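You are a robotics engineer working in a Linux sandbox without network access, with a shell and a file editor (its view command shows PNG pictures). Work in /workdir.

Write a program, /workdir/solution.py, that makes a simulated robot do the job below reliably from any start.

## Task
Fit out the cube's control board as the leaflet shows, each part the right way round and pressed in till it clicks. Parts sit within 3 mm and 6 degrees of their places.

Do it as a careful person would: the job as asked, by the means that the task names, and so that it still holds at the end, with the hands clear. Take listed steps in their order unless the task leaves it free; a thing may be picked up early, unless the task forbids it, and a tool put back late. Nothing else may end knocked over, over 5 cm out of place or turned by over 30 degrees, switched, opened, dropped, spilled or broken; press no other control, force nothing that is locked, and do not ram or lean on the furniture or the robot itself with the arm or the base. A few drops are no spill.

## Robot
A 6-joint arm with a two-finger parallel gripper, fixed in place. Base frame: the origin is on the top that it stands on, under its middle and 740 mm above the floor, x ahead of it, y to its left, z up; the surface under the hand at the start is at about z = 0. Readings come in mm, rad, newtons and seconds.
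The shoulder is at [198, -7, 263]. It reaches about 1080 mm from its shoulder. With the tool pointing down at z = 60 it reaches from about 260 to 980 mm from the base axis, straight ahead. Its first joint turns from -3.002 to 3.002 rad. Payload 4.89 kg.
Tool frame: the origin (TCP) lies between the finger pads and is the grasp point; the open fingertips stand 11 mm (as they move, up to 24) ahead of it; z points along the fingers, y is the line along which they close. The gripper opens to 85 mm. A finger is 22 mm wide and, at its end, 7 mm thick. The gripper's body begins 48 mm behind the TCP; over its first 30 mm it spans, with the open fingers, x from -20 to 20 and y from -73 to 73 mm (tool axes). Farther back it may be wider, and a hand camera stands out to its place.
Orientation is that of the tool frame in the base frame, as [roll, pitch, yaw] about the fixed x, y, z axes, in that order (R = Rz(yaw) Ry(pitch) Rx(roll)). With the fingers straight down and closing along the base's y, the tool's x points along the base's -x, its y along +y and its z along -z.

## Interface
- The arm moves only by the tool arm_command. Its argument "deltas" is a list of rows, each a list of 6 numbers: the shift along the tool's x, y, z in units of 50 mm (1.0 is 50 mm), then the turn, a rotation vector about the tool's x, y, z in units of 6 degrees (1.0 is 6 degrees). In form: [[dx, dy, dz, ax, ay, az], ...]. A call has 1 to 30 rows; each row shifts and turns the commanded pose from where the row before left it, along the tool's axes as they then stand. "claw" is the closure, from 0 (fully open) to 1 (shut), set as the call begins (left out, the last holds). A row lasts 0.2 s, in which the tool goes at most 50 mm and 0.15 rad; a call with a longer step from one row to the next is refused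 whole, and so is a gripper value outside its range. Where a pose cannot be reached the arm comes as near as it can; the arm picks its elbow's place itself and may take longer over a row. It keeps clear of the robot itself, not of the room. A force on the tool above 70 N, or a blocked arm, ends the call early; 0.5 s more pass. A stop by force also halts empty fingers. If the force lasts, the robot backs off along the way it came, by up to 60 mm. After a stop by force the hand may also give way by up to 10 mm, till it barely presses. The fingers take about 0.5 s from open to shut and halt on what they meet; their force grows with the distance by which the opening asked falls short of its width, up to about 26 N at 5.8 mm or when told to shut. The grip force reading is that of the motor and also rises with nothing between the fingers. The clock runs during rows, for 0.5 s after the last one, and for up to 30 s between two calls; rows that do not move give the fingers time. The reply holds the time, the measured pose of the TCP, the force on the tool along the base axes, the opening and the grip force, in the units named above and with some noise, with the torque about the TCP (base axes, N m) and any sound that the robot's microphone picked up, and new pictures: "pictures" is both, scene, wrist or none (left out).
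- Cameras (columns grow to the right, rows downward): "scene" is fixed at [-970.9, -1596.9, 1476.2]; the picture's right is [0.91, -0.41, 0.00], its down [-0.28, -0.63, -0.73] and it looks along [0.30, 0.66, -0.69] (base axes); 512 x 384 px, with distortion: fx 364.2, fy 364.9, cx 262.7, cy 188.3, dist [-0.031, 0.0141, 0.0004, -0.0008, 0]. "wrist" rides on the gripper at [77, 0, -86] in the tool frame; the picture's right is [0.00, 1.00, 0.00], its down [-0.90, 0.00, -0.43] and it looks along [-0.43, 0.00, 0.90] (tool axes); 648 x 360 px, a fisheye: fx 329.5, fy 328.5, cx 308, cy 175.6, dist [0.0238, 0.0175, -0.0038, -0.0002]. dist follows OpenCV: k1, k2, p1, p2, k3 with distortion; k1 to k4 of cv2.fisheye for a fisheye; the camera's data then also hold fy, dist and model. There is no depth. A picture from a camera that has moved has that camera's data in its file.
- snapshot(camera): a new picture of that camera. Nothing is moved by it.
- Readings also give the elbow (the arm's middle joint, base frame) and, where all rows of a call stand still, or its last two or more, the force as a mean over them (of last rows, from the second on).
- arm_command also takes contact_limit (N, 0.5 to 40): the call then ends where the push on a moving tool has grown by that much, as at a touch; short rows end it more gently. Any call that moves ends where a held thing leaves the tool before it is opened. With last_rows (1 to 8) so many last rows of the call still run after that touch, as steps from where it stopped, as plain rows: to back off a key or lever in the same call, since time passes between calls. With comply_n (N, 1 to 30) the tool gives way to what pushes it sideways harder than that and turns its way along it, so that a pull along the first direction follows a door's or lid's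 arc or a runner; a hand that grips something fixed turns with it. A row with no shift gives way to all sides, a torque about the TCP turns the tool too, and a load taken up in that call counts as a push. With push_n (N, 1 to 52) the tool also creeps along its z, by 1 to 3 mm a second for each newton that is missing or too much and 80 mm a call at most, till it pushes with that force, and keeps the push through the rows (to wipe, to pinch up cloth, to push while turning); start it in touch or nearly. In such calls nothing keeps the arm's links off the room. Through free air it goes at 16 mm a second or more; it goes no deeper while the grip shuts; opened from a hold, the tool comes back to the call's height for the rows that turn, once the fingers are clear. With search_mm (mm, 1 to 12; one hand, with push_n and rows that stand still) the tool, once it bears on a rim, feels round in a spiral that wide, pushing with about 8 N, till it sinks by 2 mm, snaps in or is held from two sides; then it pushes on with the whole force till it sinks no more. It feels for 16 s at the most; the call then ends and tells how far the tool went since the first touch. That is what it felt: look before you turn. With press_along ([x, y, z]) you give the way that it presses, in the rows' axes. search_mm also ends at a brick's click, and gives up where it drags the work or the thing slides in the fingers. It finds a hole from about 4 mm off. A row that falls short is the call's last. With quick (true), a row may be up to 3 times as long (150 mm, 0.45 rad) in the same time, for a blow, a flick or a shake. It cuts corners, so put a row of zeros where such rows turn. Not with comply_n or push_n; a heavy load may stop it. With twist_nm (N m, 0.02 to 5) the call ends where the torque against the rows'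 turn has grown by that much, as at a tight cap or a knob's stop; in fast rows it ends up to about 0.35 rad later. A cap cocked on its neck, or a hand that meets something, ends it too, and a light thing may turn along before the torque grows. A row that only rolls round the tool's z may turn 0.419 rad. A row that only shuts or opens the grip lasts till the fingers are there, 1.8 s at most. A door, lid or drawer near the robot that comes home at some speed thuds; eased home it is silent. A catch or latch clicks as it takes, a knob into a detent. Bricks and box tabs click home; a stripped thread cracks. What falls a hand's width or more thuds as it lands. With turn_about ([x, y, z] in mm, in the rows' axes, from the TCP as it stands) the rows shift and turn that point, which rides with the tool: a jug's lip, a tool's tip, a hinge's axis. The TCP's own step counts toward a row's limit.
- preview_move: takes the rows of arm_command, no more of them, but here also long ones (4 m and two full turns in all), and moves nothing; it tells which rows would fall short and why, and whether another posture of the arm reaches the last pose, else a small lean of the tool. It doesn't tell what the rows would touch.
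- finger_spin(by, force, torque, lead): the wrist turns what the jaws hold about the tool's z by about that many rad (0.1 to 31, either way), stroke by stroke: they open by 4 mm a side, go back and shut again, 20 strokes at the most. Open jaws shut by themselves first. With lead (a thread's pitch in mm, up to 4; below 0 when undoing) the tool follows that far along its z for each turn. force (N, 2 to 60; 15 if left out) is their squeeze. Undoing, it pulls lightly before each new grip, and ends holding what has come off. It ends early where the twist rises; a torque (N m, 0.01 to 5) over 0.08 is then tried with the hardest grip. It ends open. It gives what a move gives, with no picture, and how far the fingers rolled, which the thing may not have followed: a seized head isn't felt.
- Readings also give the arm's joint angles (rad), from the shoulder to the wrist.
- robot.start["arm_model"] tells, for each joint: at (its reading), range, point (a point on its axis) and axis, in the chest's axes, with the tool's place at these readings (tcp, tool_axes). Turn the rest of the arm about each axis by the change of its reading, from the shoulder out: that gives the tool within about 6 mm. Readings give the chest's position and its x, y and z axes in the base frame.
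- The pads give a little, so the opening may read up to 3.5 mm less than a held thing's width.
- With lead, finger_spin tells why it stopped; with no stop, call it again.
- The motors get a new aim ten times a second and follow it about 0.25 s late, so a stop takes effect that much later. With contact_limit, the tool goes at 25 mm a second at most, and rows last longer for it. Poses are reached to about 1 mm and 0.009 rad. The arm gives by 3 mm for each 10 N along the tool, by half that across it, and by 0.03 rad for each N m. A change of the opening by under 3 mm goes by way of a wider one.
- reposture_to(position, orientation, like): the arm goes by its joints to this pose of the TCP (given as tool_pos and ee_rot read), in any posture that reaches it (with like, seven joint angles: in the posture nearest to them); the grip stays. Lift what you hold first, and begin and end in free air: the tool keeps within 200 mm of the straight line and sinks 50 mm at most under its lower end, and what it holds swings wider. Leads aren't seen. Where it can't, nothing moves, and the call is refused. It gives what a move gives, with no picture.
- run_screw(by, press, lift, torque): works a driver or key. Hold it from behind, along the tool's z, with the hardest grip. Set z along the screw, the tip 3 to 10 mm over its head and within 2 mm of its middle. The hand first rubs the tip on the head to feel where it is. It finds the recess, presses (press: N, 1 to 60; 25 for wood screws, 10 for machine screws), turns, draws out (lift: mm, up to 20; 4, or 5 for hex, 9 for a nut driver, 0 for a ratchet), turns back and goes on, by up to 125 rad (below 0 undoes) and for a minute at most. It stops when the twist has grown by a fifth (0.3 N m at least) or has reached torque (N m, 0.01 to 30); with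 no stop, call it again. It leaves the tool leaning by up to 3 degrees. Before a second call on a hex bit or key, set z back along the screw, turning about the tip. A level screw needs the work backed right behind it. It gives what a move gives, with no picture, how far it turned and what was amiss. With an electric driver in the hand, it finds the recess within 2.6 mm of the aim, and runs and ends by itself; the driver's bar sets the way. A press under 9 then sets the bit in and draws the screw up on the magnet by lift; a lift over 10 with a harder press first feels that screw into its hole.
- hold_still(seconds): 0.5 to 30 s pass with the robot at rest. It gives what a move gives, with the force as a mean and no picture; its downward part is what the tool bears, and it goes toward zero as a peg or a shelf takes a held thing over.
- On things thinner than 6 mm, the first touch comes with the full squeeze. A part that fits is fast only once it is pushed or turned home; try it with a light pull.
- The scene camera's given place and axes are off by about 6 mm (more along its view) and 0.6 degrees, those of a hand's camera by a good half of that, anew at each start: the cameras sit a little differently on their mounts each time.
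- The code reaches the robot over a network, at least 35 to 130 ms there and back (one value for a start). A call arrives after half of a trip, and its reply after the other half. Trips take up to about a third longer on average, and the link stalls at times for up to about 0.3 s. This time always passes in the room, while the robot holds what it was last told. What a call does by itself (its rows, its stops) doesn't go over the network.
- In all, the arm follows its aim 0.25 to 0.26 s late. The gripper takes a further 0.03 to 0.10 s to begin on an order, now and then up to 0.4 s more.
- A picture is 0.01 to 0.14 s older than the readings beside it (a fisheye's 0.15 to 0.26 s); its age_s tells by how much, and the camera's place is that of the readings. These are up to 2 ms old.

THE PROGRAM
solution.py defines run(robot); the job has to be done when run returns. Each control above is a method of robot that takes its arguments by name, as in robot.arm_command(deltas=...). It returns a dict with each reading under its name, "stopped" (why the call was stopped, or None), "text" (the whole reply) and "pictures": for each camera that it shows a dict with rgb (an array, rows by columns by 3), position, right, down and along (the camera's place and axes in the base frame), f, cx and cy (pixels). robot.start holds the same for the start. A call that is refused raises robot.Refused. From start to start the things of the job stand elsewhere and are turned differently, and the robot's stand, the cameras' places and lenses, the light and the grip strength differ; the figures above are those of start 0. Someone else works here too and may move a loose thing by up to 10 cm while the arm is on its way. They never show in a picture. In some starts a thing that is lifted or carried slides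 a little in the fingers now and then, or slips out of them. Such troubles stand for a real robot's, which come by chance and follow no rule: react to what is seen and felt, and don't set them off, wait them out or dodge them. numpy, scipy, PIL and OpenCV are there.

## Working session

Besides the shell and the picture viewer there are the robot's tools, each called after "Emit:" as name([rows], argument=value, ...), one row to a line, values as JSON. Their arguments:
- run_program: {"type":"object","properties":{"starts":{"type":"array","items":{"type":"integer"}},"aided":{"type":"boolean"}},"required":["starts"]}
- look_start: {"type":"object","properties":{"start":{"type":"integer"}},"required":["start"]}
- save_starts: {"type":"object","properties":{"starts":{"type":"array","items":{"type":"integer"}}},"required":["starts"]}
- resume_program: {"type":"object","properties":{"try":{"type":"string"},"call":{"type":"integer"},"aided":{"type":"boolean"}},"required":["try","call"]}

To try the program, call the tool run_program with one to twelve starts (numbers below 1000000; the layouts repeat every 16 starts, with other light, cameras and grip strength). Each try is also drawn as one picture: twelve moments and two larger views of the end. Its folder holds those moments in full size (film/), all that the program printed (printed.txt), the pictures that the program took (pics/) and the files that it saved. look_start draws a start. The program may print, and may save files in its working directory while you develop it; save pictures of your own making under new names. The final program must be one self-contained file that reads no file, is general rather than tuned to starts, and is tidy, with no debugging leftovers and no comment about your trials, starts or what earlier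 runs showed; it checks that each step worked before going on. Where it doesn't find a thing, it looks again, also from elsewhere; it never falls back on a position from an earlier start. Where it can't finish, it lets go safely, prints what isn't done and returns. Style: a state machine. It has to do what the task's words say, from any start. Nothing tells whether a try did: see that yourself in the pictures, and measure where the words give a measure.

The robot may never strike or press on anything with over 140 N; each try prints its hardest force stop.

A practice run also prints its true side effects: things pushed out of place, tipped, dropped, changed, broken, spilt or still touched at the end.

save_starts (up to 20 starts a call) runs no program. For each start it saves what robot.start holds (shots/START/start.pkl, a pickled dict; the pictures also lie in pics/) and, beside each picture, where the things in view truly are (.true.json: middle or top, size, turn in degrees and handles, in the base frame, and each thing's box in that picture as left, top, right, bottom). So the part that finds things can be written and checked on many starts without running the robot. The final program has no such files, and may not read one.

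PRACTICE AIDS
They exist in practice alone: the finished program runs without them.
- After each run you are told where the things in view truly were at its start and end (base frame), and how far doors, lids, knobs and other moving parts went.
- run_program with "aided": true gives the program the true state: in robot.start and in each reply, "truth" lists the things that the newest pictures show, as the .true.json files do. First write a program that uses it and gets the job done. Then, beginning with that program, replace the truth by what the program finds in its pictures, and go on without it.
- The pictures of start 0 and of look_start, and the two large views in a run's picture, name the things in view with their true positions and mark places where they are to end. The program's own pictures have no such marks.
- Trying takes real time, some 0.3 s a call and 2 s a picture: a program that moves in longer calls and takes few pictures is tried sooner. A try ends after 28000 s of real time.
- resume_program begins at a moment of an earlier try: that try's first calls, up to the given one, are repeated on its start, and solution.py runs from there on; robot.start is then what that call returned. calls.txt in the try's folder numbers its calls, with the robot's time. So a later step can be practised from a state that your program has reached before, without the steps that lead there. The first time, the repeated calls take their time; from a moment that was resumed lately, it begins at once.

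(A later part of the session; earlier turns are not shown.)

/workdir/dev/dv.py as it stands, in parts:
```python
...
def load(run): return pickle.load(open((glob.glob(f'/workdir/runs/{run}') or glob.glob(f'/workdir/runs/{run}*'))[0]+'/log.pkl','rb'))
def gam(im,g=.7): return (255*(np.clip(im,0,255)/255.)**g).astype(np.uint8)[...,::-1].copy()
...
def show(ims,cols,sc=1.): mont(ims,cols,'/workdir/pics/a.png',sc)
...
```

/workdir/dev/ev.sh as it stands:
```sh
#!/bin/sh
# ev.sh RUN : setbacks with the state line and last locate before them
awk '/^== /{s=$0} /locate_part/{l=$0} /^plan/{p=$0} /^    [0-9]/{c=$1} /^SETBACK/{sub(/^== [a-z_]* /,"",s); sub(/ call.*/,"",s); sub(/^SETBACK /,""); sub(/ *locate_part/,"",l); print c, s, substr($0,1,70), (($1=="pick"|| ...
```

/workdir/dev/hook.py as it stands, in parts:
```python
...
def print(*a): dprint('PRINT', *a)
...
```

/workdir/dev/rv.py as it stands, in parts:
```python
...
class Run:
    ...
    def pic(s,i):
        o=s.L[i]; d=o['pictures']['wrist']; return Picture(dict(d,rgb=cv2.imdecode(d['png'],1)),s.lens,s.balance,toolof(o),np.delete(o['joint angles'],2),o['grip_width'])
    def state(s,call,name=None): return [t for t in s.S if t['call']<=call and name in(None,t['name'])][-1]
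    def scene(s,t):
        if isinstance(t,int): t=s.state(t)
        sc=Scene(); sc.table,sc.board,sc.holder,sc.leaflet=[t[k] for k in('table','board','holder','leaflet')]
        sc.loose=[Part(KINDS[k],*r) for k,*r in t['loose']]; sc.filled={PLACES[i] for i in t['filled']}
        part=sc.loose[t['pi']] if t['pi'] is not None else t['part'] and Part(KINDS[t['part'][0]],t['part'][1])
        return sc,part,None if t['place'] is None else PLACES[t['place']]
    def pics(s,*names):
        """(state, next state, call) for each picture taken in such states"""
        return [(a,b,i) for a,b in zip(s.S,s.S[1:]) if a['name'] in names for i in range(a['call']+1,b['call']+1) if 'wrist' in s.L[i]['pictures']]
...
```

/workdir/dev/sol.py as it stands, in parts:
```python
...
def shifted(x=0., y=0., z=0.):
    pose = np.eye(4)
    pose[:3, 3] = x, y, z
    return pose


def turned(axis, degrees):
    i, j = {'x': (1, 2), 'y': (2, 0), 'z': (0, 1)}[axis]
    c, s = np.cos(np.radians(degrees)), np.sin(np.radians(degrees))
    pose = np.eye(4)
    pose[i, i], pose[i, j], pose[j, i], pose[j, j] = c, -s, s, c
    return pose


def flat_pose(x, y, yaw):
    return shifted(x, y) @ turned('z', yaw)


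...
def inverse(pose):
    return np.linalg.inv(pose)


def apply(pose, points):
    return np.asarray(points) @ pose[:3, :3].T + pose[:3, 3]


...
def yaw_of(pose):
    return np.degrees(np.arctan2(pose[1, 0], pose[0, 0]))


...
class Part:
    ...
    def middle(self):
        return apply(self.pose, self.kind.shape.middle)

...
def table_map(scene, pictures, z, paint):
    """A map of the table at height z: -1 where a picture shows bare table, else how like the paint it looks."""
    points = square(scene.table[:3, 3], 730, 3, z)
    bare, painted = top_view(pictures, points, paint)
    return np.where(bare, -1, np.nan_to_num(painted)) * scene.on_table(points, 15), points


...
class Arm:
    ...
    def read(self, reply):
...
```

Emit:
run_program(starts=[33,1062,1051,1069,1047,1054,1001,1000,1052,1030,1073,1066])

```text
start 33: the program ran to its end; ended at 1175 s after 364 calls; force stops 0; side effects: none; picture: runs/034_start33/film.png
truly, at the start (base frame, mm): control board middle [300.0, 420.0, 19.0], turned -90.0 degrees; black processor module middle [372.0, 769.0, 7.0], turned -88.0 degrees; green regulator module middle [253.0, 832.0, 11.0], turned -173.0 degrees; blue radio module middle [350.0, 857.0, 7.0], turned 6.0 degrees; white display module middle [513.0, 742.0, 8.0], turned 102.0 degrees; red driver module middle [309.0, 617.0, 13.0], turned 3.0 degrees; red driver module middle [393.0, 638.0, 13.0], turned -12.0 degrees; red driver module middle [306.0, 705.0, 13.0], turned 76.0 degrees; yellow fuse middle [118.0, 488.0, 2.0], turned 24.0 degrees; yellow fuse middle [159.0, 351.0, 2.0], turned 55.0 degrees; yellow fuse middle [252.0, 156.0, 16.0], turned 114.0 degrees; green terminal block middle [486.0, 42.0, 12.0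], turned -7.0 degrees; green terminal block middle [103.0, 280.0, 12.0], turned 156.0 degrees; green terminal block middle [388.0, 140.0, 7.0], turned -79.0 degrees; orange terminal block middle [507.0, 134.0, 7.0], turned 123.0 degrees; teal relay middle [425.0, 14.0, 13.0], turned 44.0 degrees
truly, at the end (base frame, mm): control board middle [300.0, 420.0, 19.0], turned -90.0 degrees; black processor module middle [286.0, 348.0, 24.0], turned -90.0 degrees; green regulator module middle [312.0, 398.0, 29.0], turned -90.0 degrees; purple gyro module middle [246.0, 398.0, 23.0], turned -90.0 degrees; blue radio module middle [346.0, 299.0, 25.0], turned -90.0 degrees; white display module middle [252.0, 301.0, 24.0], turned -91.0 degrees; red driver module middle [292.0, 496.0, 29.0], turned -90.0 degrees; red driver module middle [292.0, 542.0, 29.0], turned -91.0 degrees; red driver module middle [292.0, 450.0, 29.0], turned -90.0 degrees; yellow fuse middle [336.0, 496.0, 27.0], turned 91.0 degrees; yellow fuse middle [336.0, 542.0, 27.0], turned 91.0 degrees; yellow fuse middle [336.0, 450.0, 27.0], turned 90.0 degrees; green terminal block middle [367.0, 496.0, 29.0], turned -89.0 degrees; green terminal block middle [367.0, 450.0, 29.0], turned -90.0 degrees; orange terminal block middle [367.0, 398.0, 29.0], turned -90.0 degrees; teal relay middle [362.0, 348.0, 29.0], turned -91.0 degrees
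open [] real 1693 calls 365 t 1175.3 cpu 207

start 1062: the program ran to its end; ended at 1383 s after 407 calls; force stops 0; side effects: none; picture: runs/034_start1062/film.png
truly, at the start (base frame, mm): control board middle [300.0, -430.0, 19.0], turned -90.0 degrees; black processor module middle [317.0, -6.0, 7.0], turned -32.0 degrees; green regulator module middle [359.0, -118.0, 11.0], turned 127.0 degrees; purple gyro module middle [228.0, -178.0, 7.0], turned -115.0 degrees; white display module middle [392.0, -33.0, 8.0], turned -15.0 degrees; red driver module middle [424.0, -129.0, 13.0], turned -80.0 degrees; red driver module middle [340.0, -202.0, 13.0], turned -46.0 degrees; red driver module middle [401.0, -197.0, 13.0], turned -128.0 degrees; yellow fuse middle [112.0, -375.0, 2.0], turned -98.0 degrees; yellow fuse middle [114.0, -536.0, 2.0], turned -43.0 degrees; yellow fuse middle [45.0, -593.0, 2.0], turned -111.0 degrees; green terminal block middle [411.0, -628.0, 12.0], turned 70.0 degrees; green terminal block middle [190.0, -529.0, 7.0], turned 43.0 degrees; green terminal block middle [350.0, -685.0, 7.0], turned -58.0 degrees; orange terminal block middle [379.0, -730.0, 7.0], turned -177.0 degrees; teal relay middle [143.0, -627.0, 13.0], turned 177.0 degrees
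truly, at the end (base frame, mm): control board middle [300.0, -430.0, 19.0], turned -90.0 degrees; black processor module middle [286.0, -502.0, 24.0], turned -90.0 degrees; green regulator module middle [312.0, -452.0, 28.0], turned -90.0 degrees; purple gyro module middle [246.0, -452.0, 23.0], turned -90.0 degrees; blue radio module middle [346.0, -551.0, 24.0], turned -90.0 degrees; white display module middle [252.0, -549.0, 24.0], turned -90.0 degrees; red driver module middle [291.0, -308.0, 29.0], turned -90.0 degrees; red driver module middle [292.0, -354.0, 29.0], turned -90.0 degrees; red driver module middle [292.0, -400.0, 29.0], turned -89.0 degrees; yellow fuse middle [336.0, -354.0, 27.0], turned -90.0 degrees; yellow fuse middle [336.0, -400.0, 27.0], turned 91.0 degrees; yellow fuse middle [335.0, -308.0, 27.0], turned 89.0 degrees; green terminal block middle [367.0, -353.0, 29.0], turned -90.0 degrees; green terminal block middle [366.0, -307.0, 29.0], turned -90.0 degrees; green terminal block middle [367.0, -399.0, 29.0], turned -90.0 degrees; orange terminal block middle [367.0, -451.0, 29.0], turned -89.0 degrees
open [] real 1914 calls 408 t 1382.5 cpu 306

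start 1051: the program ran to its end; ended at 997 s after 315 calls; force stops 0; side effects: none; picture: runs/034_start1051/film.png
truly, at the start (base frame, mm): control board middle [499.0, -197.0, 19.0], turned -94.0 degrees; black processor module middle [292.0, -2.0, 7.0], turned -41.0 degrees; green regulator module middle [354.0, -40.0, 11.0], turned -41.0 degrees; purple gyro module middle [302.0, 187.0, 7.0], turned 166.0 degrees; blue radio module middle [278.0, 251.0, 7.0], turned -88.0 degrees; white display module middle [451.0, 102.0, 8.0], turned -102.0 degrees; red driver module middle [386.0, 53.0, 13.0], turned 25.0 degrees; red driver module middle [542.0, 243.0, 13.0], turned -44.0 degrees; red driver module middle [417.0, 159.0, 13.0], turned 64.0 degrees; yellow fuse middle [816.0, -260.0, 2.0], turned 2.0 degrees; yellow fuse middle [772.0, -233.0, 2.0], turned 97.0 degrees; green terminal block middle [948.0, -314.0, 7.0], turned -144.0 degrees; green terminal block middle [926.0, -196.0, 7.0], turned 64.0 degrees; orange terminal block middle [596.0, -416.0, 7.0], turned 135.0 degrees; teal relay middle [698.0, -460.0, 13.0], turned -58.0 degrees; grey knob middle [853.0, -210.0, 8.0], turned 128.0 degrees
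truly, at the end (base frame, mm): control board middle [499.0, -197.0, 19.0], turned -93.0 degrees; black processor module middle [481.0, -268.0, 25.0], turned -93.0 degrees; green regulator module middle [510.0, -220.0, 28.0], turned -93.0 degrees; purple gyro module middle [444.0, -216.0, 23.0], turned -94.0 degrees; blue radio module middle [538.0, -321.0, 24.0], turned -94.0 degrees; white display module middle [444.0, -314.0, 24.0], turned -93.0 degrees; red driver module middle [495.0, -121.0, 29.0], turned -93.0 degrees; red driver module middle [492.0, -167.0, 29.0], turned -93.0 degrees; red driver module middle [497.0, -75.0, 29.0], turned -93.0 degrees; yellow fuse middle [536.0, -169.0, 27.0], turned -94.0 degrees; yellow fuse middle [541.0, -78.0, 27.0], turned -93.0 degrees; yellow fuse middle [539.0, -124.0, 27.0], turned -94.0 degrees; green terminal block middle [572.0, -79.0, 29.0], turned -94.0 degrees; green terminal block middle [567.0, -171.0, 29.0], turned -93.0 degrees; orange terminal block middle [564.0, -223.0, 29.0], turned -93.0 degrees; teal relay middle [557.0, -273.0, 30.0], turned -94.0 degrees
open [] real 1492 calls 316 t 996.9 cpu 147

start 1069: the program ran to its end; ended at 1103 s after 358 calls; force stops 0; side effects: none; picture: runs/034_start1069/film.png
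truly, at the start (base frame, mm): control board middle [521.0, -94.0, 19.0], turned -48.0 degrees; black processor module middle [476.0, 213.0, 7.0], turned -159.0 degrees; green regulator module middle [432.0, -243.0, 11.0], turned 171.0 degrees; purple gyro module middle [548.0, 178.0, 7.0], turned -84.0 degrees; blue radio module middle [379.0, 149.0, 7.0], turned 156.0 degrees; red driver module middle [369.0, -198.0, 13.0], turned 136.0 degrees; red driver module middle [520.0, 284.0, 13.0], turned 63.0 degrees; yellow fuse middle [838.0, -257.0, 2.0], turned -128.0 degrees; yellow fuse middle [523.0, -292.0, 2.0], turned 40.0 degrees; green terminal block middle [619.0, -298.0, 12.0], turned -4.0 degrees; green terminal block middle [609.0, -385.0, 7.0], turned 19.0 degrees; green terminal block middle [972.0, -200.0, 7.0], turned 87.0 degrees; orange terminal block middle [890.0, -221.0, 7.0], turned -41.0 degrees; teal relay middle [884.0, -309.0, 13.0], turned 53.0 degrees; grey knob middle [493.0, -259.0, 8.0], turned -34.0 degrees; grey knob middle [793.0, -409.0, 8.0], turned -18.0 degrees
truly, at the end (base frame, mm): control board middle [519.0, -94.0, 19.0], turned -47.0 degrees; black processor module middle [558.0, -156.0, 26.0], turned -47.0 degrees; green regulator module middle [543.0, -102.0, 28.0], turned -47.0 degrees; purple gyro module middle [495.0, -147.0, 23.0], turned -47.0 degrees; blue radio module middle [636.0, -152.0, 25.0], turned -47.0 degrees; white display module middle [565.0, -214.0, 24.0], turned -47.0 degrees; red driver module middle [493.0, -78.0, 29.0], turned -47.0 degrees; red driver module middle [462.0, -44.0, 29.0], turned -47.0 degrees; red driver module middle [431.0, -10.0, 29.0], turned -48.0 degrees; yellow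 fuse middle [525.0, -48.0, 27.0], turned 131.0 degrees; green terminal block middle [517.0, 7.0, 29.0], turned -47.0 degrees; green terminal block middle [548.0, -27.0, 29.0], turned -47.0 degrees; orange terminal block middle [584.0, -65.0, 29.0], turned -47.0 degrees; teal relay middle [614.0, -105.0, 29.0], turned -48.0 degrees; grey knob middle [394.0, -44.0, 35.0], turned -86.0 degrees; grey knob middle [425.0, -78.0, 35.0], turned -142.0 degrees
open [] real 1540 calls 359 t 1102.9 cpu 171

start 1047: the program ran to its end; ended at 1177 s after 364 calls; force stops 0; side effects: none; picture: runs/034_start1047/film.png
truly, at the start (base frame, mm): control board middle [473.0, 86.0, 19.0], turned 139.0 degrees; black processor module middle [535.0, 297.0, 7.0], turned 19.0 degrees; green regulator module middle [603.0, 255.0, 11.0], turned 31.0 degrees; purple gyro module middle [845.0, 347.0, 7.0], turned 57.0 degrees; blue radio module middle [692.0, 159.0, 7.0], turned -163.0 degrees; white display module middle [645.0, 208.0, 8.0], turned 41.0 degrees; red driver module middle [854.0, 214.0, 13.0], turned 113.0 degrees; red driver module middle [741.0, 253.0, 13.0], turned -118.0 degrees; red driver module middle [741.0, 337.0, 13.0], turned -52.0 degrees; yellow fuse middle [227.0, 101.0, 2.0], turned -32.0 degrees; yellow fuse middle [409.0, -53.0, 2.0], turned 103.0 degrees; yellow fuse middle [390.0, -298.0, 2.0], turned 154.0 degrees; green terminal block middle [377.0, -139.0, 12.0], turned 55.0 degrees; green terminal block middle [178.0, -173.0, 7.0], turned 127.0 degrees; green terminal block middle [491.0, -113.0, 7.0], turned 116.0 degrees; orange terminal block middle [441.0, -211.0, 7.0], turned 161.0 degrees
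truly, at the end (base frame, mm): control board middle [472.0, 86.0, 19.0], turned 139.0 degrees; black processor module middle [427.0, 144.0, 24.0], turned 138.0 degrees; green regulator module middle [448.0, 92.0, 28.0], turned 138.0 degrees; purple gyro module middle [491.0, 141.0, 23.0], turned 138.0 degrees; blue radio module middle [351.0, 132.0, 24.0], turned 138.0 degrees; white display module middle [415.0, 201.0, 24.0], turned 139.0 degrees; red driver module middle [500.0, 72.0, 29.0], turned 139.0 degrees; red driver module middle [534.0, 42.0, 29.0], turned 138.0 degrees; red driver module middle [569.0, 11.0, 29.0], turned 137.0 degrees; yellow fuse middle [471.0, 39.0, 27.0], turned 140.0 degrees; yellow fuse middle [540.0, -22.0, 27.0], turned 138.0 degrees; yellow fuse middle [505.0, 9.0, 27.0], turned 140.0 degrees; green terminal block middle [519.0, -45.0, 29.0], turned 138.0 degrees; orange terminal block middle [411.0, 50.0, 29.0], turned 139.0 degrees; teal relay middle [377.0, 87.0, 30.0], turned 138.0 degrees; grey knob middle [533.0, 110.0, 35.0], turned -127.0 degrees
open [] real 1649 calls 365 t 1176.7 cpu 196

start 1054: the program ran to its end; ended at 1139 s after 363 calls; force stops 0; side effects: none; picture: runs/034_start1054/film.png
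truly, at the start (base frame, mm): control board middle [300.0, -480.0, 19.0], turned -90.0 degrees; black processor module middle [225.0, -194.0, 7.0], turned -100.0 degrees; green regulator module middle [147.0, -504.0, 11.0], turned 7.0 degrees; purple gyro module middle [167.0, -332.0, 7.0], turned 31.0 degrees; blue radio module middle [501.0, -122.0, 7.0], turned -61.0 degrees; white display module middle [260.0, -29.0, 8.0], turned -156.0 degrees; red driver module middle [320.0, -202.0, 13.0], turned -25.0 degrees; red driver module middle [520.0, -178.0, 13.0], turned 76.0 degrees; red driver module middle [394.0, -272.0, 13.0], turned 97.0 degrees; green terminal block middle [377.0, -886.0, 7.0], turned -42.0 degrees; green terminal block middle [225.0, -844.0, 7.0], turned 85.0 degrees; grey knob middle [420.0, -581.0, 8.0], turned 76.0 degrees; leaflet middle [556.0, -468.0, 133.0], turned -88.0 degrees
truly, at the end (base frame, mm): control board middle [300.0, -480.0, 19.0], turned -90.0 degrees; black processor module middle [286.0, -552.0, 24.0], turned -90.0 degrees; green regulator module middle [312.0, -501.0, 28.0], turned -90.0 degrees; purple gyro module middle [246.0, -502.0, 23.0], turned -90.0 degrees; blue radio module middle [346.0, -601.0, 24.0], turned -91.0 degrees; white display module middle [252.0, -599.0, 24.0], turned -90.0 degrees; red driver module middle [292.0, -404.0, 29.0], turned -90.0 degrees; red driver module middle [292.0, -450.0, 29.0], turned -90.0 degrees; red driver module middle [292.0, -358.0, 29.0], turned -90.0 degrees; yellow fuse middle [336.0, -450.0, 27.0], turned 92.0 degrees; green terminal block middle [367.0, -449.0, 29.0], turned -90.0 degrees; green terminal block middle [367.0, -403.0, 29.0], turned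 -90.0 degrees; orange terminal block middle [367.0, -501.0, 29.0], turned -89.0 degrees; teal relay middle [362.0, -551.0, 29.0], turned -90.0 degrees; grey knob middle [242.0, -358.0, 35.0], turned -76.0 degrees; grey knob middle [242.0, -404.0, 35.0], turned 70.0 degrees
open [] real 1604 calls 364 t 1138.5 cpu 198

start 1001: the program ran to its end; ended at 1060 s after 354 calls; force stops 0; side effects: none; picture: runs/034_start1001/film.png
truly, at the start (base frame, mm): control board middle [478.0, -43.0, 19.0], turned -41.0 degrees; black processor module middle [201.0, -23.0, 7.0], turned -117.0 degrees; green regulator module middle [333.0, -153.0, 11.0], turned -153.0 degrees; purple gyro module middle [307.0, 119.0, 7.0], turned -91.0 degrees; blue radio module middle [303.0, 326.0, 7.0], turned 79.0 degrees; white display module middle [253.0, -92.0, 8.0], turned -33.0 degrees; red driver module middle [176.0, 156.0, 13.0], turned 148.0 degrees; red driver module middle [312.0, 243.0, 13.0], turned 89.0 degrees; red driver module middle [221.0, 237.0, 13.0], turned -48.0 degrees; yellow fuse middle [713.0, -191.0, 2.0], turned 162.0 degrees; yellow fuse middle [842.0, -239.0, 2.0], turned 96.0 degrees; yellow fuse middle [629.0, -223.0, 12.0], turned 148.0 degrees; green terminal block middle [648.0, -134.0, 12.0], turned -164.0 degrees; green terminal block middle [525.0, -340.0, 12.0], turned -53.0 degrees; green terminal block middle [706.0, -105.0, 7.0], turned 39.0 degrees; orange terminal block middle [594.0, -170.0, 7.0], turned -101.0 degrees
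truly, at the end (base frame, mm): control board middle [477.0, -42.0, 19.0], turned -41.0 degrees; black processor module middle [522.0, -101.0, 24.0], turned -41.0 degrees; green regulator module middle [502.0, -48.0, 28.0], turned -41.0 degrees; purple gyro module middle [458.0, -98.0, 24.0], turned -41.0 degrees; blue radio module middle [599.0, -88.0, 24.0], turned -42.0 degrees; white display module middle [535.0, -157.0, 24.0], turned -41.0 degrees; red driver module middle [449.0, -29.0, 29.0], turned -41.0 degrees; red driver module middle [380.0, 32.0, 29.0], turned -41.0 degrees; yellow fuse middle [479.0, 4.0, 27.0], turned 136.0 degrees; yellow fuse middle [444.0, 35.0, 27.0], turned -39.0 degrees; green terminal block middle [499.0, 28.0, 29.0], turned -42.0 degrees; green terminal block middle [464.0, 58.0, 29.0], turned -41.0 degrees; green terminal block middle [430.0, 88.0, 29.0], turned -41.0 degrees; orange terminal block middle [538.0, -7.0, 29.0], turned -40.0 degrees; teal relay middle [572.0, -43.0, 29.0], turned -41.0 degrees; grey knob middle [347.0, -5.0, 35.0], turned 144.0 degrees
open [] real 1561 calls 355 t 1059.8 cpu 187

start 1000: the program ran to its end; ended at 1242 s after 357 calls; force stops 0; side effects: none; picture: runs/034_start1000/film.png
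truly, at the start (base frame, mm): control board middle [398.0, -177.0, 19.0], turned 107.0 degrees; black processor module middle [796.0, -95.0, 7.0], turned -96.0 degrees; green regulator module middle [648.0, -277.0, 11.0], turned -119.0 degrees; purple gyro module middle [615.0, -370.0, 7.0], turned 142.0 degrees; blue radio module middle [688.0, -532.0, 7.0], turned 129.0 degrees; white display module middle [721.0, -335.0, 8.0], turned 28.0 degrees; red driver module middle [689.0, -415.0, 13.0], turned -89.0 degrees; red driver module middle [559.0, -391.0, 13.0], turned -75.0 degrees; red driver module middle [796.0, -358.0, 13.0], turned -65.0 degrees; yellow fuse middle [195.0, -81.0, 2.0], turned 115.0 degrees; yellow fuse middle [167.0, -531.0, 2.0], turned -140.0 degrees; yellow fuse middle [226.0, -257.0, 2.0], turned -112.0 degrees; green terminal block middle [201.0, -396.0, 12.0], turned -89.0 degrees; green terminal block middle [181.0, -373.0, 7.0], turned -21.0 degrees; green terminal block middle [77.0, -379.0, 7.0], turned 109.0 degrees; orange terminal block middle [100.0, -420.0, 7.0], turned -85.0 degrees
truly, at the end (base frame, mm): control board middle [397.0, -176.0, 19.0], turned 107.0 degrees; black processor module middle [389.0, -103.0, 24.0], turned 108.0 degrees; green regulator module middle [379.0, -159.0, 28.0], turned 107.0 degrees; purple gyro module middle [442.0, -139.0, 23.0], turned 107.0 degrees; blue radio module middle [317.0, -74.0, 24.0], turned 108.0 degrees; white display module middle [407.0, -48.0, 24.0], turned 107.0 degrees; red driver module middle [414.0, -202.0, 29.0], turned 107.0 degrees; red driver module middle [441.0, -290.0, 29.0], turned 107.0 degrees; red driver module middle [427.0, -246.0, 29.0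], turned 107.0 degrees; yellow fuse middle [385.0, -259.0, 27.0], turned 107.0 degrees; yellow fuse middle [372.0, -215.0, 27.0], turned 105.0 degrees; yellow fuse middle [399.0, -303.0, 27.0], turned 109.0 degrees; green terminal block middle [356.0, -269.0, 29.0], turned 107.0 degrees; green terminal block middle [369.0, -312.0, 29.0], turned 108.0 degrees; green terminal block middle [342.0, -225.0, 29.0], turned 107.0 degrees; orange terminal block middle [326.0, -175.0, 29.0], turned 108.0 degrees
open [] real 1727 calls 358 t 1241.5 cpu 235

start 1052: the program ran to its end; ended at 1009 s after 317 calls; force stops 0; side effects: none; picture: runs/034_start1052/film.png
truly, at the start (base frame, mm): control board middle [540.0, -118.0, 19.0], turned -46.0 degrees; black processor module middle [323.0, 51.0, 7.0], turned 147.0 degrees; green regulator module middle [287.0, -100.0, 11.0], turned -101.0 degrees; purple gyro module middle [363.0, 123.0, 7.0], turned 105.0 degrees; blue radio module middle [445.0, 118.0, 7.0], turned 22.0 degrees; white display module middle [459.0, -284.0, 8.0], turned -42.0 degrees; red driver module middle [536.0, 272.0, 13.0], turned -89.0 degrees; red driver module middle [442.0, 246.0, 13.0], turned 15.0 degrees; red driver module middle [331.0, 168.0, 13.0], turned -11.0 degrees; yellow fuse middle [873.0, -343.0, 2.0], turned -92.0 degrees; yellow fuse middle [903.0, -311.0, 2.0], turned -22.0 degrees; yellow fuse middle [413.0, -231.0, 2.0], turned -151.0 degrees; green terminal block middle [555.0, -357.0, 12.0], turned 138.0 degrees; green terminal block middle [866.0, -181.0, 7.0], turned -126.0 degrees; green terminal block middle [750.0, -222.0, 7.0], turned 74.0 degrees; orange terminal block middle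 [527.0, -401.0, 7.0], turned -2.0 degrees
truly, at the end (base frame, mm): control board middle [539.0, -118.0, 19.0], turned -46.0 degrees; black processor module middle [579.0, -180.0, 25.0], turned -46.0 degrees; green regulator module middle [563.0, -126.0, 28.0], turned -46.0 degrees; purple gyro module middle [516.0, -171.0, 23.0], turned -46.0 degrees; blue radio module middle [656.0, -174.0, 25.0], turned -46.0 degrees; white display module middle [587.0, -238.0, 24.0], turned -46.0 degrees; red driver module middle [513.0, -102.0, 29.0], turned -47.0 degrees; red driver module middle [481.0, -69.0, 29.0], turned -46.0 degrees; red driver module middle [449.0, -36.0, 29.0], turned -47.0 degrees; yellow fuse middle [545.0, -72.0, 27.0], turned 134.0 degrees; yellow fuse middle [513.0, -38.0, 27.0], turned -48.0 degrees; yellow fuse middle [481.0, -5.0, 27.0], turned 132.0 degrees; green terminal block middle [535.0, -17.0, 29.0], turned -46.0 degrees; green terminal block middle [866.0, -181.0, 7.0], turned -126.0 degrees; green terminal block middle [503.0, 16.0, 29.0], turned -47.0 degrees; orange terminal block middle [603.0, -88.0, 29.0], turned -46.0 degrees
open [13] real 1428 calls 318 t 1008.8 cpu 162

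start 1030: the program ran to its end; ended at 1038 s after 339 calls; force stops 0; side effects: none; picture: runs/034_start1030/film.png
truly, at the start (base frame, mm): control board middle [300.0, -430.0, 19.0], turned -90.0 degrees; black processor module middle [317.0, -6.0, 7.0], turned -32.0 degrees; green regulator module middle [359.0, -118.0, 11.0], turned 127.0 degrees; purple gyro module middle [228.0, -178.0, 7.0], turned -115.0 degrees; blue radio module middle [487.0, -5.0, 7.0], turned 154.0 degrees; white display module middle [392.0, -33.0, 8.0], turned -15.0 degrees; red driver module middle [424.0, -129.0, 13.0], turned -80.0 degrees; red driver module middle [340.0, -202.0, 13.0], turned -46.0 degrees; red driver module middle [401.0, -197.0, 13.0], turned -128.0 degrees; yellow fuse middle [112.0, -375.0, 2.0], turned -98.0 degrees; yellow fuse middle [114.0, -536.0, 2.0], turned -43.0 degrees; green terminal block middle [411.0, -628.0, 12.0], turned 70.0 degrees; green terminal block middle [190.0, -529.0, 7.0], turned 43.0 degrees; green terminal block middle [350.0, -685.0, 7.0], turned -58.0 degrees; orange terminal block middle [379.0, -730.0, 7.0], turned -177.0 degrees; teal relay middle [143.0, -627.0, 13.0], turned 177.0 degrees
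truly, at the end (base frame, mm): control board middle [300.0, -430.0, 19.0], turned -90.0 degrees; black processor module middle [286.0, -502.0, 25.0], turned -91.0 degrees; green regulator module middle [312.0, -452.0, 28.0], turned -90.0 degrees; purple gyro module middle [246.0, -452.0, 23.0], turned -90.0 degrees; blue radio module middle [346.0, -551.0, 24.0], turned -91.0 degrees; white display module middle [252.0, -549.0, 24.0], turned -91.0 degrees; red driver module middle [292.0, -308.0, 29.0], turned -90.0 degrees; red driver module middle [292.0, -354.0, 29.0], turned -90.0 degrees; red driver module middle [292.0, -400.0, 29.0], turned -90.0 degrees; yellow fuse middle [336.0, -308.0, 27.0], turned 91.0 degrees; yellow fuse middle [336.0, -354.0, 27.0], turned 92.0 degrees; yellow fuse middle [336.0, -400.0, 27.0], turned 90.0 degrees; green terminal block middle [367.0, -308.0, 29.0], turned -90.0 degrees; green terminal block middle [367.0, -400.0, 29.0], turned -89.0 degrees; green terminal block middle [367.0, -354.0, 29.0], turned -90.0 degrees; orange terminal block middle [367.0, -452.0, 29.0], turned -90.0 degrees
open [] real 1546 calls 340 t 1038.4 cpu 193

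start 1073: the program ran to its end; ended at 1176 s after 356 calls; force stops 0; side effects: none; picture: runs/034_start1073/film.png
truly, at the start (base frame, mm): control board middle [300.0, 420.0, 19.0], turned -90.0 degrees; black processor module middle [372.0, 769.0, 7.0], turned -88.0 degrees; green regulator module middle [253.0, 832.0, 11.0], turned -173.0 degrees; purple gyro module middle [565.0, 687.0, 7.0], turned 106.0 degrees; blue radio module middle [350.0, 857.0, 7.0], turned 6.0 degrees; white display module middle [513.0, 742.0, 8.0], turned 102.0 degrees; red driver module middle [309.0, 617.0, 13.0], turned 3.0 degrees; red driver module middle [393.0, 638.0, 13.0], turned -12.0 degrees; red driver module middle [306.0, 705.0, 13.0], turned 76.0 degrees; yellow fuse middle [252.0, 156.0, 16.0], turned 114.0 degrees; green terminal block middle [486.0, 42.0, 12.0], turned -7.0 degrees; green terminal block middle [388.0, 140.0, 7.0], turned -79.0 degrees; orange terminal block middle [507.0, 134.0, 7.0], turned 123.0 degrees; teal relay middle [425.0, 14.0, 13.0], turned 44.0 degrees; grey knob middle [395.0, 221.0, 8.0], turned 144.0 degrees; grey knob middle [517.0, 173.0, 8.0], turned 122.0 degrees
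truly, at the end (base frame, mm): control board middle [299.0, 419.0, 19.0], turned -90.0 degrees; black processor module middle [286.0, 347.0, 25.0], turned -90.0 degrees; green regulator module middle [312.0, 397.0, 28.0], turned -90.0 degrees; purple gyro module middle [245.0, 397.0, 24.0], turned -90.0 degrees; blue radio module middle [346.0, 298.0, 24.0], turned -89.0 degrees; white display module middle [252.0, 300.0, 25.0], turned -90.0 degrees; red driver module middle [290.0, 495.0, 29.0], turned -90.0 degrees; red driver module middle [291.0, 449.0, 29.0], turned -89.0 degrees; red driver module middle [290.0, 541.0, 29.0], turned -90.0 degrees; green terminal block middle [366.0, 450.0, 29.0], turned -89.0 degrees; green terminal block middle [365.0, 542.0, 29.0], turned -90.0 degrees; green terminal block middle [365.0, 496.0, 29.0], turned -90.0 degrees; orange terminal block middle [366.0, 398.0, 29.0], turned -90.0 degrees; teal relay middle [362.0, 347.0, 29.0], turned -90.0 degrees; grey knob middle [240.0, 495.0, 35.0], turned 60.0 degrees; grey knob middle [241.0, 449.0, 35.0], turned 29.0 degrees
open [] real 1623 calls 357 t 1175.6 cpu 196

start 1066: the program ran to its end; ended at 1380 s after 421 calls; force stops 0; side effects: none; picture: runs/034_start1066/film.png
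truly, at the start (base frame, mm): control board middle [330.0, -394.0, 19.0], turned -88.0 degrees; black processor module middle [231.0, -152.0, 7.0], turned -86.0 degrees; green regulator module middle [384.0, -164.0, 11.0], turned -124.0 degrees; purple gyro module middle [327.0, -187.0, 7.0], turned -3.0 degrees; blue radio module middle [430.0, 69.0, 7.0], turned -60.0 degrees; white display module middle [399.0, -94.0, 8.0], turned 118.0 degrees; red driver module middle [368.0, 3.0, 13.0], turned -165.0 degrees; red driver module middle [339.0, 63.0, 13.0], turned 8.0 degrees; red driver module middle [94.0, -407.0, 13.0], turned 42.0 degrees; yellow fuse middle [172.0, -522.0, 2.0], turned 42.0 degrees; yellow fuse middle [409.0, -777.0, 2.0], turned -106.0 degrees; yellow fuse middle [395.0, -584.0, 2.0], turned -55.0 degrees; green terminal block middle [73.0, -684.0, 12.0], turned -52.0 degrees; green terminal block middle [94.0, -741.0, 7.0], turned 52.0 degrees; green terminal block middle [182.0, -611.0, 7.0], turned 74.0 degrees; orange terminal block middle [478.0, -699.0, 7.0], turned 179.0 degrees
truly, at the end (base frame, mm): control board middle [330.0, -394.0, 19.0], turned -88.0 degrees; black processor module middle [319.0, -466.0, 25.0], turned -88.0 degrees; green regulator module middle [343.0, -415.0, 28.0], turned -88.0 degrees; purple gyro module middle [277.0, -418.0, 23.0], turned -88.0 degrees; blue radio module middle [381.0, -513.0, 24.0], turned -88.0 degrees; white display module middle [286.0, -515.0, 24.0], turned -88.0 degrees; red driver module middle [321.0, -364.0, 29.0], turned -88.0 degrees; red driver module middle [320.0, -318.0, 29.0], turned -87.0 degrees; red driver module middle [318.0, -272.0, 29.0], turned -88.0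 degrees; yellow fuse middle [365.0, -363.0, 27.0], turned 90.0 degrees; green terminal block middle [396.0, -362.0, 29.0], turned -88.0 degrees; green terminal block middle [395.0, -316.0, 29.0], turned -89.0 degrees; orange terminal block middle [398.0, -413.0, 29.0], turned -88.0 degrees; teal relay middle [395.0, -464.0, 29.0], turned -88.0 degrees; grey knob middle [270.0, -320.0, 35.0], turned 8.0 degrees; grey knob middle [268.0, -274.0, 35.0], turned 29.0 degrees
open [] real 2038 calls 422 t 1380.5 cpu 328
```

```bash
cd /workdir; cat dev/sum.sh; sh dev/sum.sh 034; grep -n "^balance" runs/034_start1052/dev.txt; awk '/^== .*\(13, /{p=1} /^== .*\(14, /{p=0} p' runs/034_start1052/dev.txt | grep -v "^== choose\|^== recover" | cut -c1-130 | head -60
```

```text
#!/bin/sh
# sum.sh RUNINDEX : clicks and setbacks of each try
for d in /workdir/runs/$1_start*; do r=${d##*/}; echo "## ${r#*start} snaps $(grep -o snap $d/dev.txt | wc -l) pops $(grep -o ' pop' $d/dev.txt | wc -l) nudges $(grep -c plan_nudge $d/dev.txt) search $(grep -c '== search' $d/dev.txt) setdown $(grep -c '== set_down' $d/dev.txt) inspect $(grep -c '== inspect' $d/dev.txt)"; sh /workdir/dev/ev.sh $r | sed 's/stopped in row [0-9]*: the held thing left.*/DROP/; s/[\x27(),]//g' | cut -c1-130 | head -${2:-12}; done
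## 1000 snaps 19 pops 0 nudges 1 search 4 setdown 3 inspect 1
77 4 radio carry DROP
135 7 driver look the driver is not where it was seen  [712.2 -430.8 17.6] 18.9 tilt 67 q -0.94 1
335 18 knob nudge the knob cannot be reached where it lies 
## 1001 snaps 19 pops 0 nudges 0 search 0 setdown 5 inspect 1
## 1030 snaps 19 pops 0 nudges 0 search 1 setdown 4 inspect 1
33 1 gyro carry DROP
## 1047 snaps 19 pops 0 nudges 0 search 5 setdown 3 inspect 1
18 0 processor lift DROP
75 4 radio carry DROP
266 13 green block insert the green block does not enter its socket 
282 13 green block carry DROP
## 1051 snaps 19 pops 0 nudges 0 search 2 setdown 1 inspect 1
## 1052 snaps 18 pops 0 nudges 7 search 0 setdown 2 inspect 1
202 12 green block nudge the green block cannot be reached where it lies 
217 13 green block nudge the green block cannot be reached where it lies 
219 13 green block nudge the green block cannot be reached where it lies 
221 13 green block nudge the green block cannot be reached where it lies 
223 13 green block nudge the green block cannot be reached where it lies 
310 13 green block nudge the green block cannot be reached where it lies 
312 13 green block nudge the green block cannot be reached where it lies 
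## 1054 snaps 19 pops 0 nudges 0 search 0 setdown 6 inspect 1
## 1062 snaps 19 pops 0 nudges 1 search 10 setdown 5 inspect 1
58 3 display look the display is not where it was seen  [539.5 -787.9 17.4] -74.0 tilt 72 q -0.9 1
154 9 fuse lift the part has left the fingers 
155 9 fuse recover DROP
249 13 green block set_down DROP
272 13 green block carry DROP
282 13 green block carry the part has left the fingers 
283 13 green block recover DROP
288 13 green block look the green block is not where it was seen  [375.6 -428.1 2.9] 1.0 tilt 130 q 0.1 3
## 1066 snaps 19 pops 0 nudges 0 search 2 setdown 7 inspect 1
33 1 gyro carry DROP
177 9 fuse insert DROP
304 14 relay insert the relay does not enter its socket 
386 17 knob carry the part has slid too far in the fingers 
## 1069 snaps 19 pops 0 nudges 0 search 0 setdown 5 inspect 1
## 1073 snaps 19 pops 0 nudges 1 search 3 setdown 4 inspect 1
307 16 knob look the knob is not where it was seen  [420.0 1012.7 25.6] -133.1 tilt 106 q -0.07 2
## 33 snaps 19 pops 0 nudges 1 search 0 setdown 4 inspect 1
149 8 fuse release the fuse does not stand in its socket 
206 10 fuse release the fuse does not stand in its socket 
22:balance [0.95 0.94 0.96] lens [-2.23  1.93  7.4   0.37 -0.1   0.1   0.01  0.    0.15 -0.  ] board [539.7, -118.7, 0.0, 0.0, 0.0, -46.3] leaflet [702.0, -44.0, 0.0, -33.1, 13.9, -44.0] holder [716.6, -340.2, 0.0, -0.0, 0.0, -45.1] n 20 missing ['green block']
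== look (13, 'green block') call 214 cpu 111
    215 692.2 28  [870.7, -233.1, 93.5] [0.1, 0.1, 0.0] w 85.3    
    216 693.4 3  [881.5, -241.8, 94.2] [0.16, -0.03, -0.11] w 85.3 PIC   
   locate_part ([865.9, -180.9, 6.9], -126.6, 'tilt', 90, 'q', 0.73, 1)
== look (13, 'green block') call 216 cpu 112
    217 696.5 8  [914.2, -221.4, 163.6] [-0.07, -0.28, 0.12] w 85.3 PIC   
   locate_part ([865.9, -180.6, 6.9], -126.2, 'tilt', 90, 'q', 0.75, 2)
== make_plan (13, 'green block') call 217 cpu 113
plan NONE
== nudge (13, 'green block') call 217 cpu 113
   plan_nudge None
SETBACK nudge the green block cannot be reached where it lies
PRINT nudge: the green block cannot be reached where it lies
== look (13, 'green block') call 217 cpu 113
    218 700.2 8  [882.9, -244.1, 95.4] [-0.14, 0.11, -0.3] w 85.3 PIC   
   locate_part ([866.2, -180.7, 6.9], -126.2, 'tilt', 90, 'q', 0.74, 1)
== look (13, 'green block') call 218 cpu 114
    219 703.3 8  [914.4, -221.3, 163.8] [0.23, -0.04, 0.42] w 85.3 PIC   
   locate_part ([866.1, -180.8, 6.9], -126.0, 'tilt', 90, 'q', 0.75, 2)
== make_plan (13, 'green block') call 219 cpu 115
plan NONE
== nudge (13, 'green block') call 219 cpu 115
   plan_nudge None
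SETBACK nudge the green block cannot be reached where it lies
PRINT nudge: the green block cannot be reached where it lies
== look (13, 'green block') call 219 cpu 115
    220 706.9 8  [880.8, -242.7, 94.4] [-0.44, -0.34, -0.08] w 85.3 PIC   
   locate_part ([865.8, -180.5, 6.9], -126.3, 'tilt', 90, 'q', 0.73, 1)
== look (13, 'green block') call 220 cpu 116
    221 710.0 8  [915.5, -221.8, 164.3] [-0.04, -0.05, 0.3] w 85.3 PIC   
   locate_part ([865.9, -180.4, 6.9], -126.0, 'tilt', 90, 'q', 0.75, 2)
== make_plan (13, 'green block') call 221 cpu 118
plan NONE
== nudge (13, 'green block') call 221 cpu 118
   plan_nudge None
SETBACK nudge the green block cannot be reached where it lies
PRINT nudge: the green block cannot be reached where it lies
== look (13, 'green block') call 221 cpu 118
    222 713.6 8  [882.1, -240.2, 92.7] [-0.24, 0.21, -0.2] w 85.3 PIC   
   locate_part ([866.0, -181.2, 6.9], -126.3, 'tilt', 90, 'q', 0.73, 1)
== look (13, 'green block') call 222 cpu 119
    223 716.6 8  [913.5, -222.5, 162.5] [0.0, -0.41, 0.05] w 85.3 PIC   
   locate_part ([866.2, -181.1, 6.9], -126.1, 'tilt', 90, 'q', 0.74, 2)
== make_plan (13, 'green block') call 223 cpu 120
plan NONE
== nudge (13, 'green block') call 223 cpu 120
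   plan_nudge None
SETBACK nudge the green block cannot be reached where it lies
PRINT nudge: the green block cannot be reached where it lies
== look (13, 'green block') call 306 cpu 151
    307 961.1 28  [794.4, -203.2, 93.8] [0.4, 1.6, 0.5] w 85.1    
    308 963.9 11  [896.2, -227.1, 100.4] [0.3, -0.36, 0.18] w 85.1 PIC   
   locate_part ([866.2, -180.9, 6.9], -125.7, 'tilt', 90, 'q', 0.75, 1)
== look (13, 'green block') call 308 cpu 152
    309 971.1 28  [849.8, -270.9, 126.0] [0.1, -0.3, 0.8] w 85.1    
    310 973.9 11  [834.8, -286.1, 134.9] [-0.1, 0.08, -0.38] w 85.1 PIC   
   locate_part ([866.1, -181.1, 6.9], -125.2, 'tilt', 90, 'q', 0.75, 2)
== make_plan (13, 'green block') call 310 cpu 153
plan NONE
== nudge (13, 'green block') call 310 cpu 153
```

```bash
cd /workdir/dev; cat t_see.py; cat > t_x.py <<'E'
from rv import *
R=Run('034_start1052'); t=R.state(219,'make_plan'); sc,part,place=R.scene(t)
for p in sc.loose: print(p.kind.name,p.middle.round(),round(p.doubt,1),round(float(p.quality),2),round(float(p.area)))
print(apply(inverse(sc.table),part.middle),apply(inverse(sc.leaflet),part.middle))
R2=Run('028_start28'); print(apply(inverse(R2.S[-1]['table']),part.middle),apply(inverse(R2.S[-1]['leaflet']),part.middle))
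E
python t_x.py; python t_see.py 2 1 034_start1052:218,219,308,310
```

```text
from rv import *
# t_see.py run:call[,call] ... -> whole pictures
ims=[]
for a in sys.argv[3:]:
    r,cs=a.split(':'); R=Run(r)
    for c in cs.split(','):
        im=gam(R.pic(int(c)).data['rgb']); cv2.putText(im,f'{r}:{c}',(2,14),0,.5,(0,0,255)); ims.append(im)
show(ims,int(sys.argv[1]),float(sys.argv[2]))
relay [ 789. -435.   13.] 1.1 0.72 400
orange block [ 527. -402.    7.] 0.4 0.72 248
knob [ 717. -122.    8.] 1.2 0.48 187
knob [ 809. -217.    8.] 0.2 0.57 207
knob [ 907. -258.    8.] 0.3 0.71 233
processor [1116. -433.    7.] 7.6 0.35 804
knob [244. 418.   9.] 1.4 0.45 152
knob [261. 434.   9.] 1.4 0.49 206
knob [632. 210.   9.] 0.5 0.41 280
green block [ 866. -181.    7.] 1.2 0.75 332
[257.47 223.83   6.9 ] [212.56  13.41  17.81]
[241.46 220.17   6.9 ] [241.02  10.73  15.94]
```

View /workdir/pics/a.png

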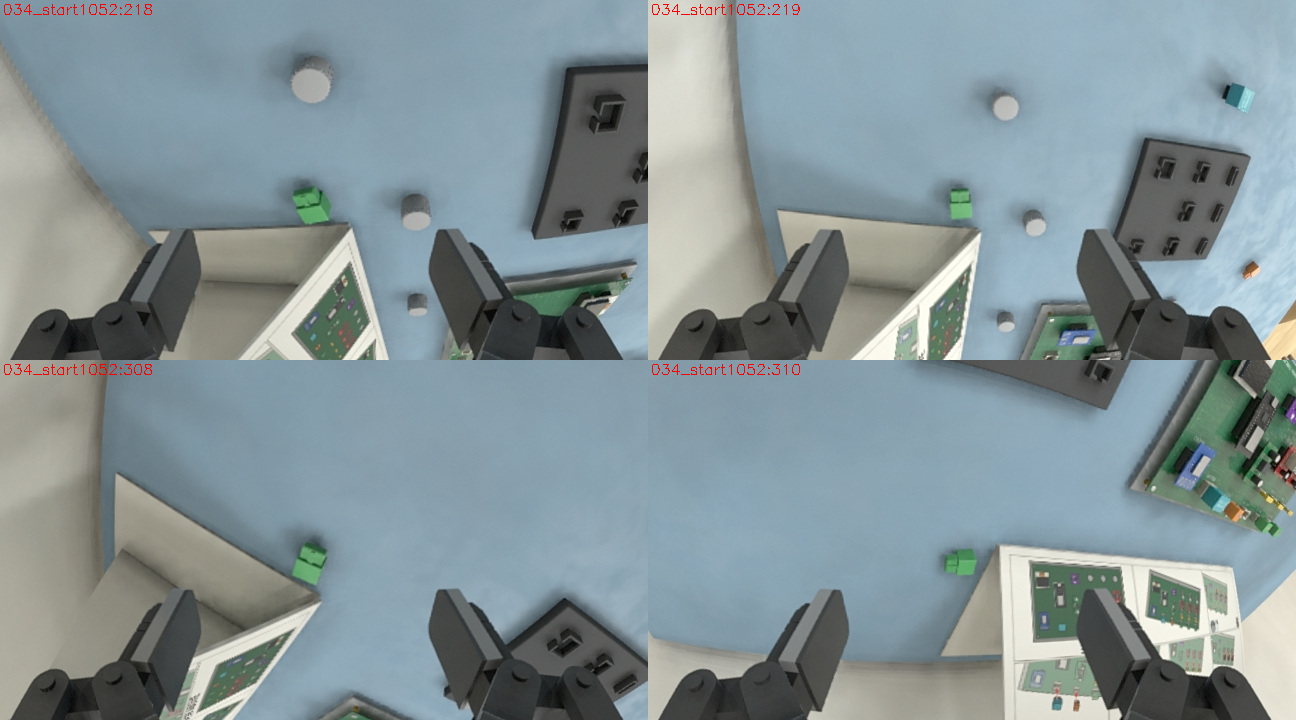

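```bash
cd /workdir/dev; cat > t_leaf.py <<'E'
from rv import *
TL={}
for f in glob.glob('/workdir/shots/*/pics/*.true.json'):
    i=int(f.split('/')[3]); tr=json.load(open(f)); tr=tr if isinstance(tr,list) else tr.get('things',tr)
    for t in tr:
        if t['name']=='leaflet': TL[i%16]=t
def trueleaf(i):
    t=TL[i%16]; return flat_pose(*t['centre'][:2],t['yaw'])
RUNS=sorted(glob.glob('/workdir/runs/02[89]_*')+glob.glob('/workdir/runs/03[4-9]_*'),key=lambda d:int(d.split('start')[1])%16)
if __name__=='__main__':
    print(TL[12])
    for d in RUNS:
        S=pickle.load(open(d+'/states.pkl','rb')); i=int(d.split('start')[1]); e=inverse(trueleaf(i))@S[-1]['leaflet']; print(i,e[:2,3].round(),round(yaw_of(e),1),end=' | ')
    ims=[]
    for r in '034_start1052','028_start28':
        R=Run(r); sc,_,_=R.scene(R.S[-1]); P=[R.pic(i) for a,b,i in R.pics('survey','calibrate')]
        e,pts=table_map(sc,P,0,'white'); im=np.dstack([(e*127+127).astype(np.uint8)]*3)
        for T,c in((sc.leaflet@turned('x',35),(0,0,255)),(trueleaf(12)@shifted(0,-93),(0,255,0))):
            cv2.polylines(im,[((apply(T,np.array([(-210,0,0),(210,0,0),(210,186,0),(-210,186,0)]))-pts[0,0])[:,:2]/3).astype(np.int32)],True,c)
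        ims+=[cv2.resize(im[60:420],(648,360))]+[gam(p.colours,1) for p in P[:5]]
    show(ims,3,.7)
E
python t_leaf.py
```

```text
Traceback (most recent call last):
  File "/workdir/dev/t_leaf.py", line 11, in <module>
    print(TL[12])
          ~~^^^^
KeyError: 12
```

```bash
cd /workdir/dev; grep -l leaflet ../shots/*/pics/*.true.json | cut -d/ -f3 | awk '{printf "%s(%d) ",$1,$1%16}'; python - <<'E'
import json,glob,pickle
tr=json.load(open('/workdir/shots/1054/pics/000_wrist.true.json')); tr=tr if isinstance(tr,list) else tr.get('things',tr); print([t for t in tr if t['name']=='leaflet'])
TL={}
for d in glob.glob('/workdir/runs/0[012]*/log.pkl'):
    i=int(d.split('start')[1].split('/')[0].split('_')[0])%16
    if i in TL: continue
    for o in pickle.load(open(d,'rb')):
        for t in (o.get('truth',[]) if isinstance(o,dict) else []):
            if t['name']=='leaflet': TL[i]=t
print(sorted(TL)); pickle.dump(TL,open('tl.pkl','wb'))
E
```

```text
1(1) 1(1) 1027(3) 1027(3) 1053(13) 1053(13) 1054(14) 1054(14) 15(15) 15(15) [{'name': 'leaflet', 'centre': [556.0, -468.0, 133.0], 'size': [420.0, 193.0, 265.0], 'yaw': -88.0, 'tilt': 0, 'foot_top_z': [0.0, 265.0], 'box': [-82, -60, 215, 270]}]
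[0, 1, 2, 3, 4, 5, 6, 7, 8, 9, 10, 11, 12, 13, 14, 15]
```

```bash
cd /workdir/dev; python - <<'E'
s=open('t_leaf.py').read(); a=s.index('TL={}'); b=s.index('def trueleaf'); open('t_leaf.py','w').write(s[:a]+"TL=pickle.load(open('tl.pkl','rb'))\n"+s[b:])
E
python t_leaf.py
```

```text
{'name': 'leaflet', 'centre': [750.0, 42.0, 133.0], 'size': [420.0, 193.0, 265.0], 'yaw': -45.0, 'tilt': 0, 'foot_top_z': [0.0, 265.0]}
16 [ -8. -95.] -0.0 | 32 [ -3. -94.] -0.0 | 33 [  91. -671.] -0.0 | 17 [ -2. -93.] -0.0 | 1073 [ -5. -96.] -0.0 | 33 [ -1. -95.] -0.5 | 18 [ -3. -94.] 1.0 | 20 [  1. -94.] 0.0 | 21 [  4. -94.] -0.0 | 22 [ -1. -92.] 1.0 | 38 [ -3. -94.] -0.0 | 1062 [  2. -94.] -0.0 | 1030 [  2. -93.] 1.0 | 23 [ -3. -93.] -0.0 | 1047 [-36. -93.] -0.5 | 24 [  0. -92.] 0.0 | 40 [  1. -95.] 0.0 | 1000 [ -2. -96.] -0.5 | 25 [ -1. -93.] -0.0 | 41 [ -2. -93.] -0.0 | 1001 [ -0. -93.] 0.5 | 42 [ -2. -92.] -0.0 | 26 [ -1. -95.] -0.0 | 1066 [  1. -95.] -0.5 | 27 [ -1. -93.] -0.0 | 1051 [  1. -93.] -0.0 | 28 [ -1. -93.] -0.0 | 1052 [ 27. -95.] -0.5 | 45 [  2. -93.] -0.0 | 29 [  0. -92.] -0.0 | 1069 [ -1. -92.] -0.0 | 30 [  1. -91.] -0.0 | 46 [  1. -92.] -0.0 | 1054 [-24. -92.] -0.0 | 47 [  0. -99.] 1.0 | 31 [  0. -97.] -0.0 | 
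```

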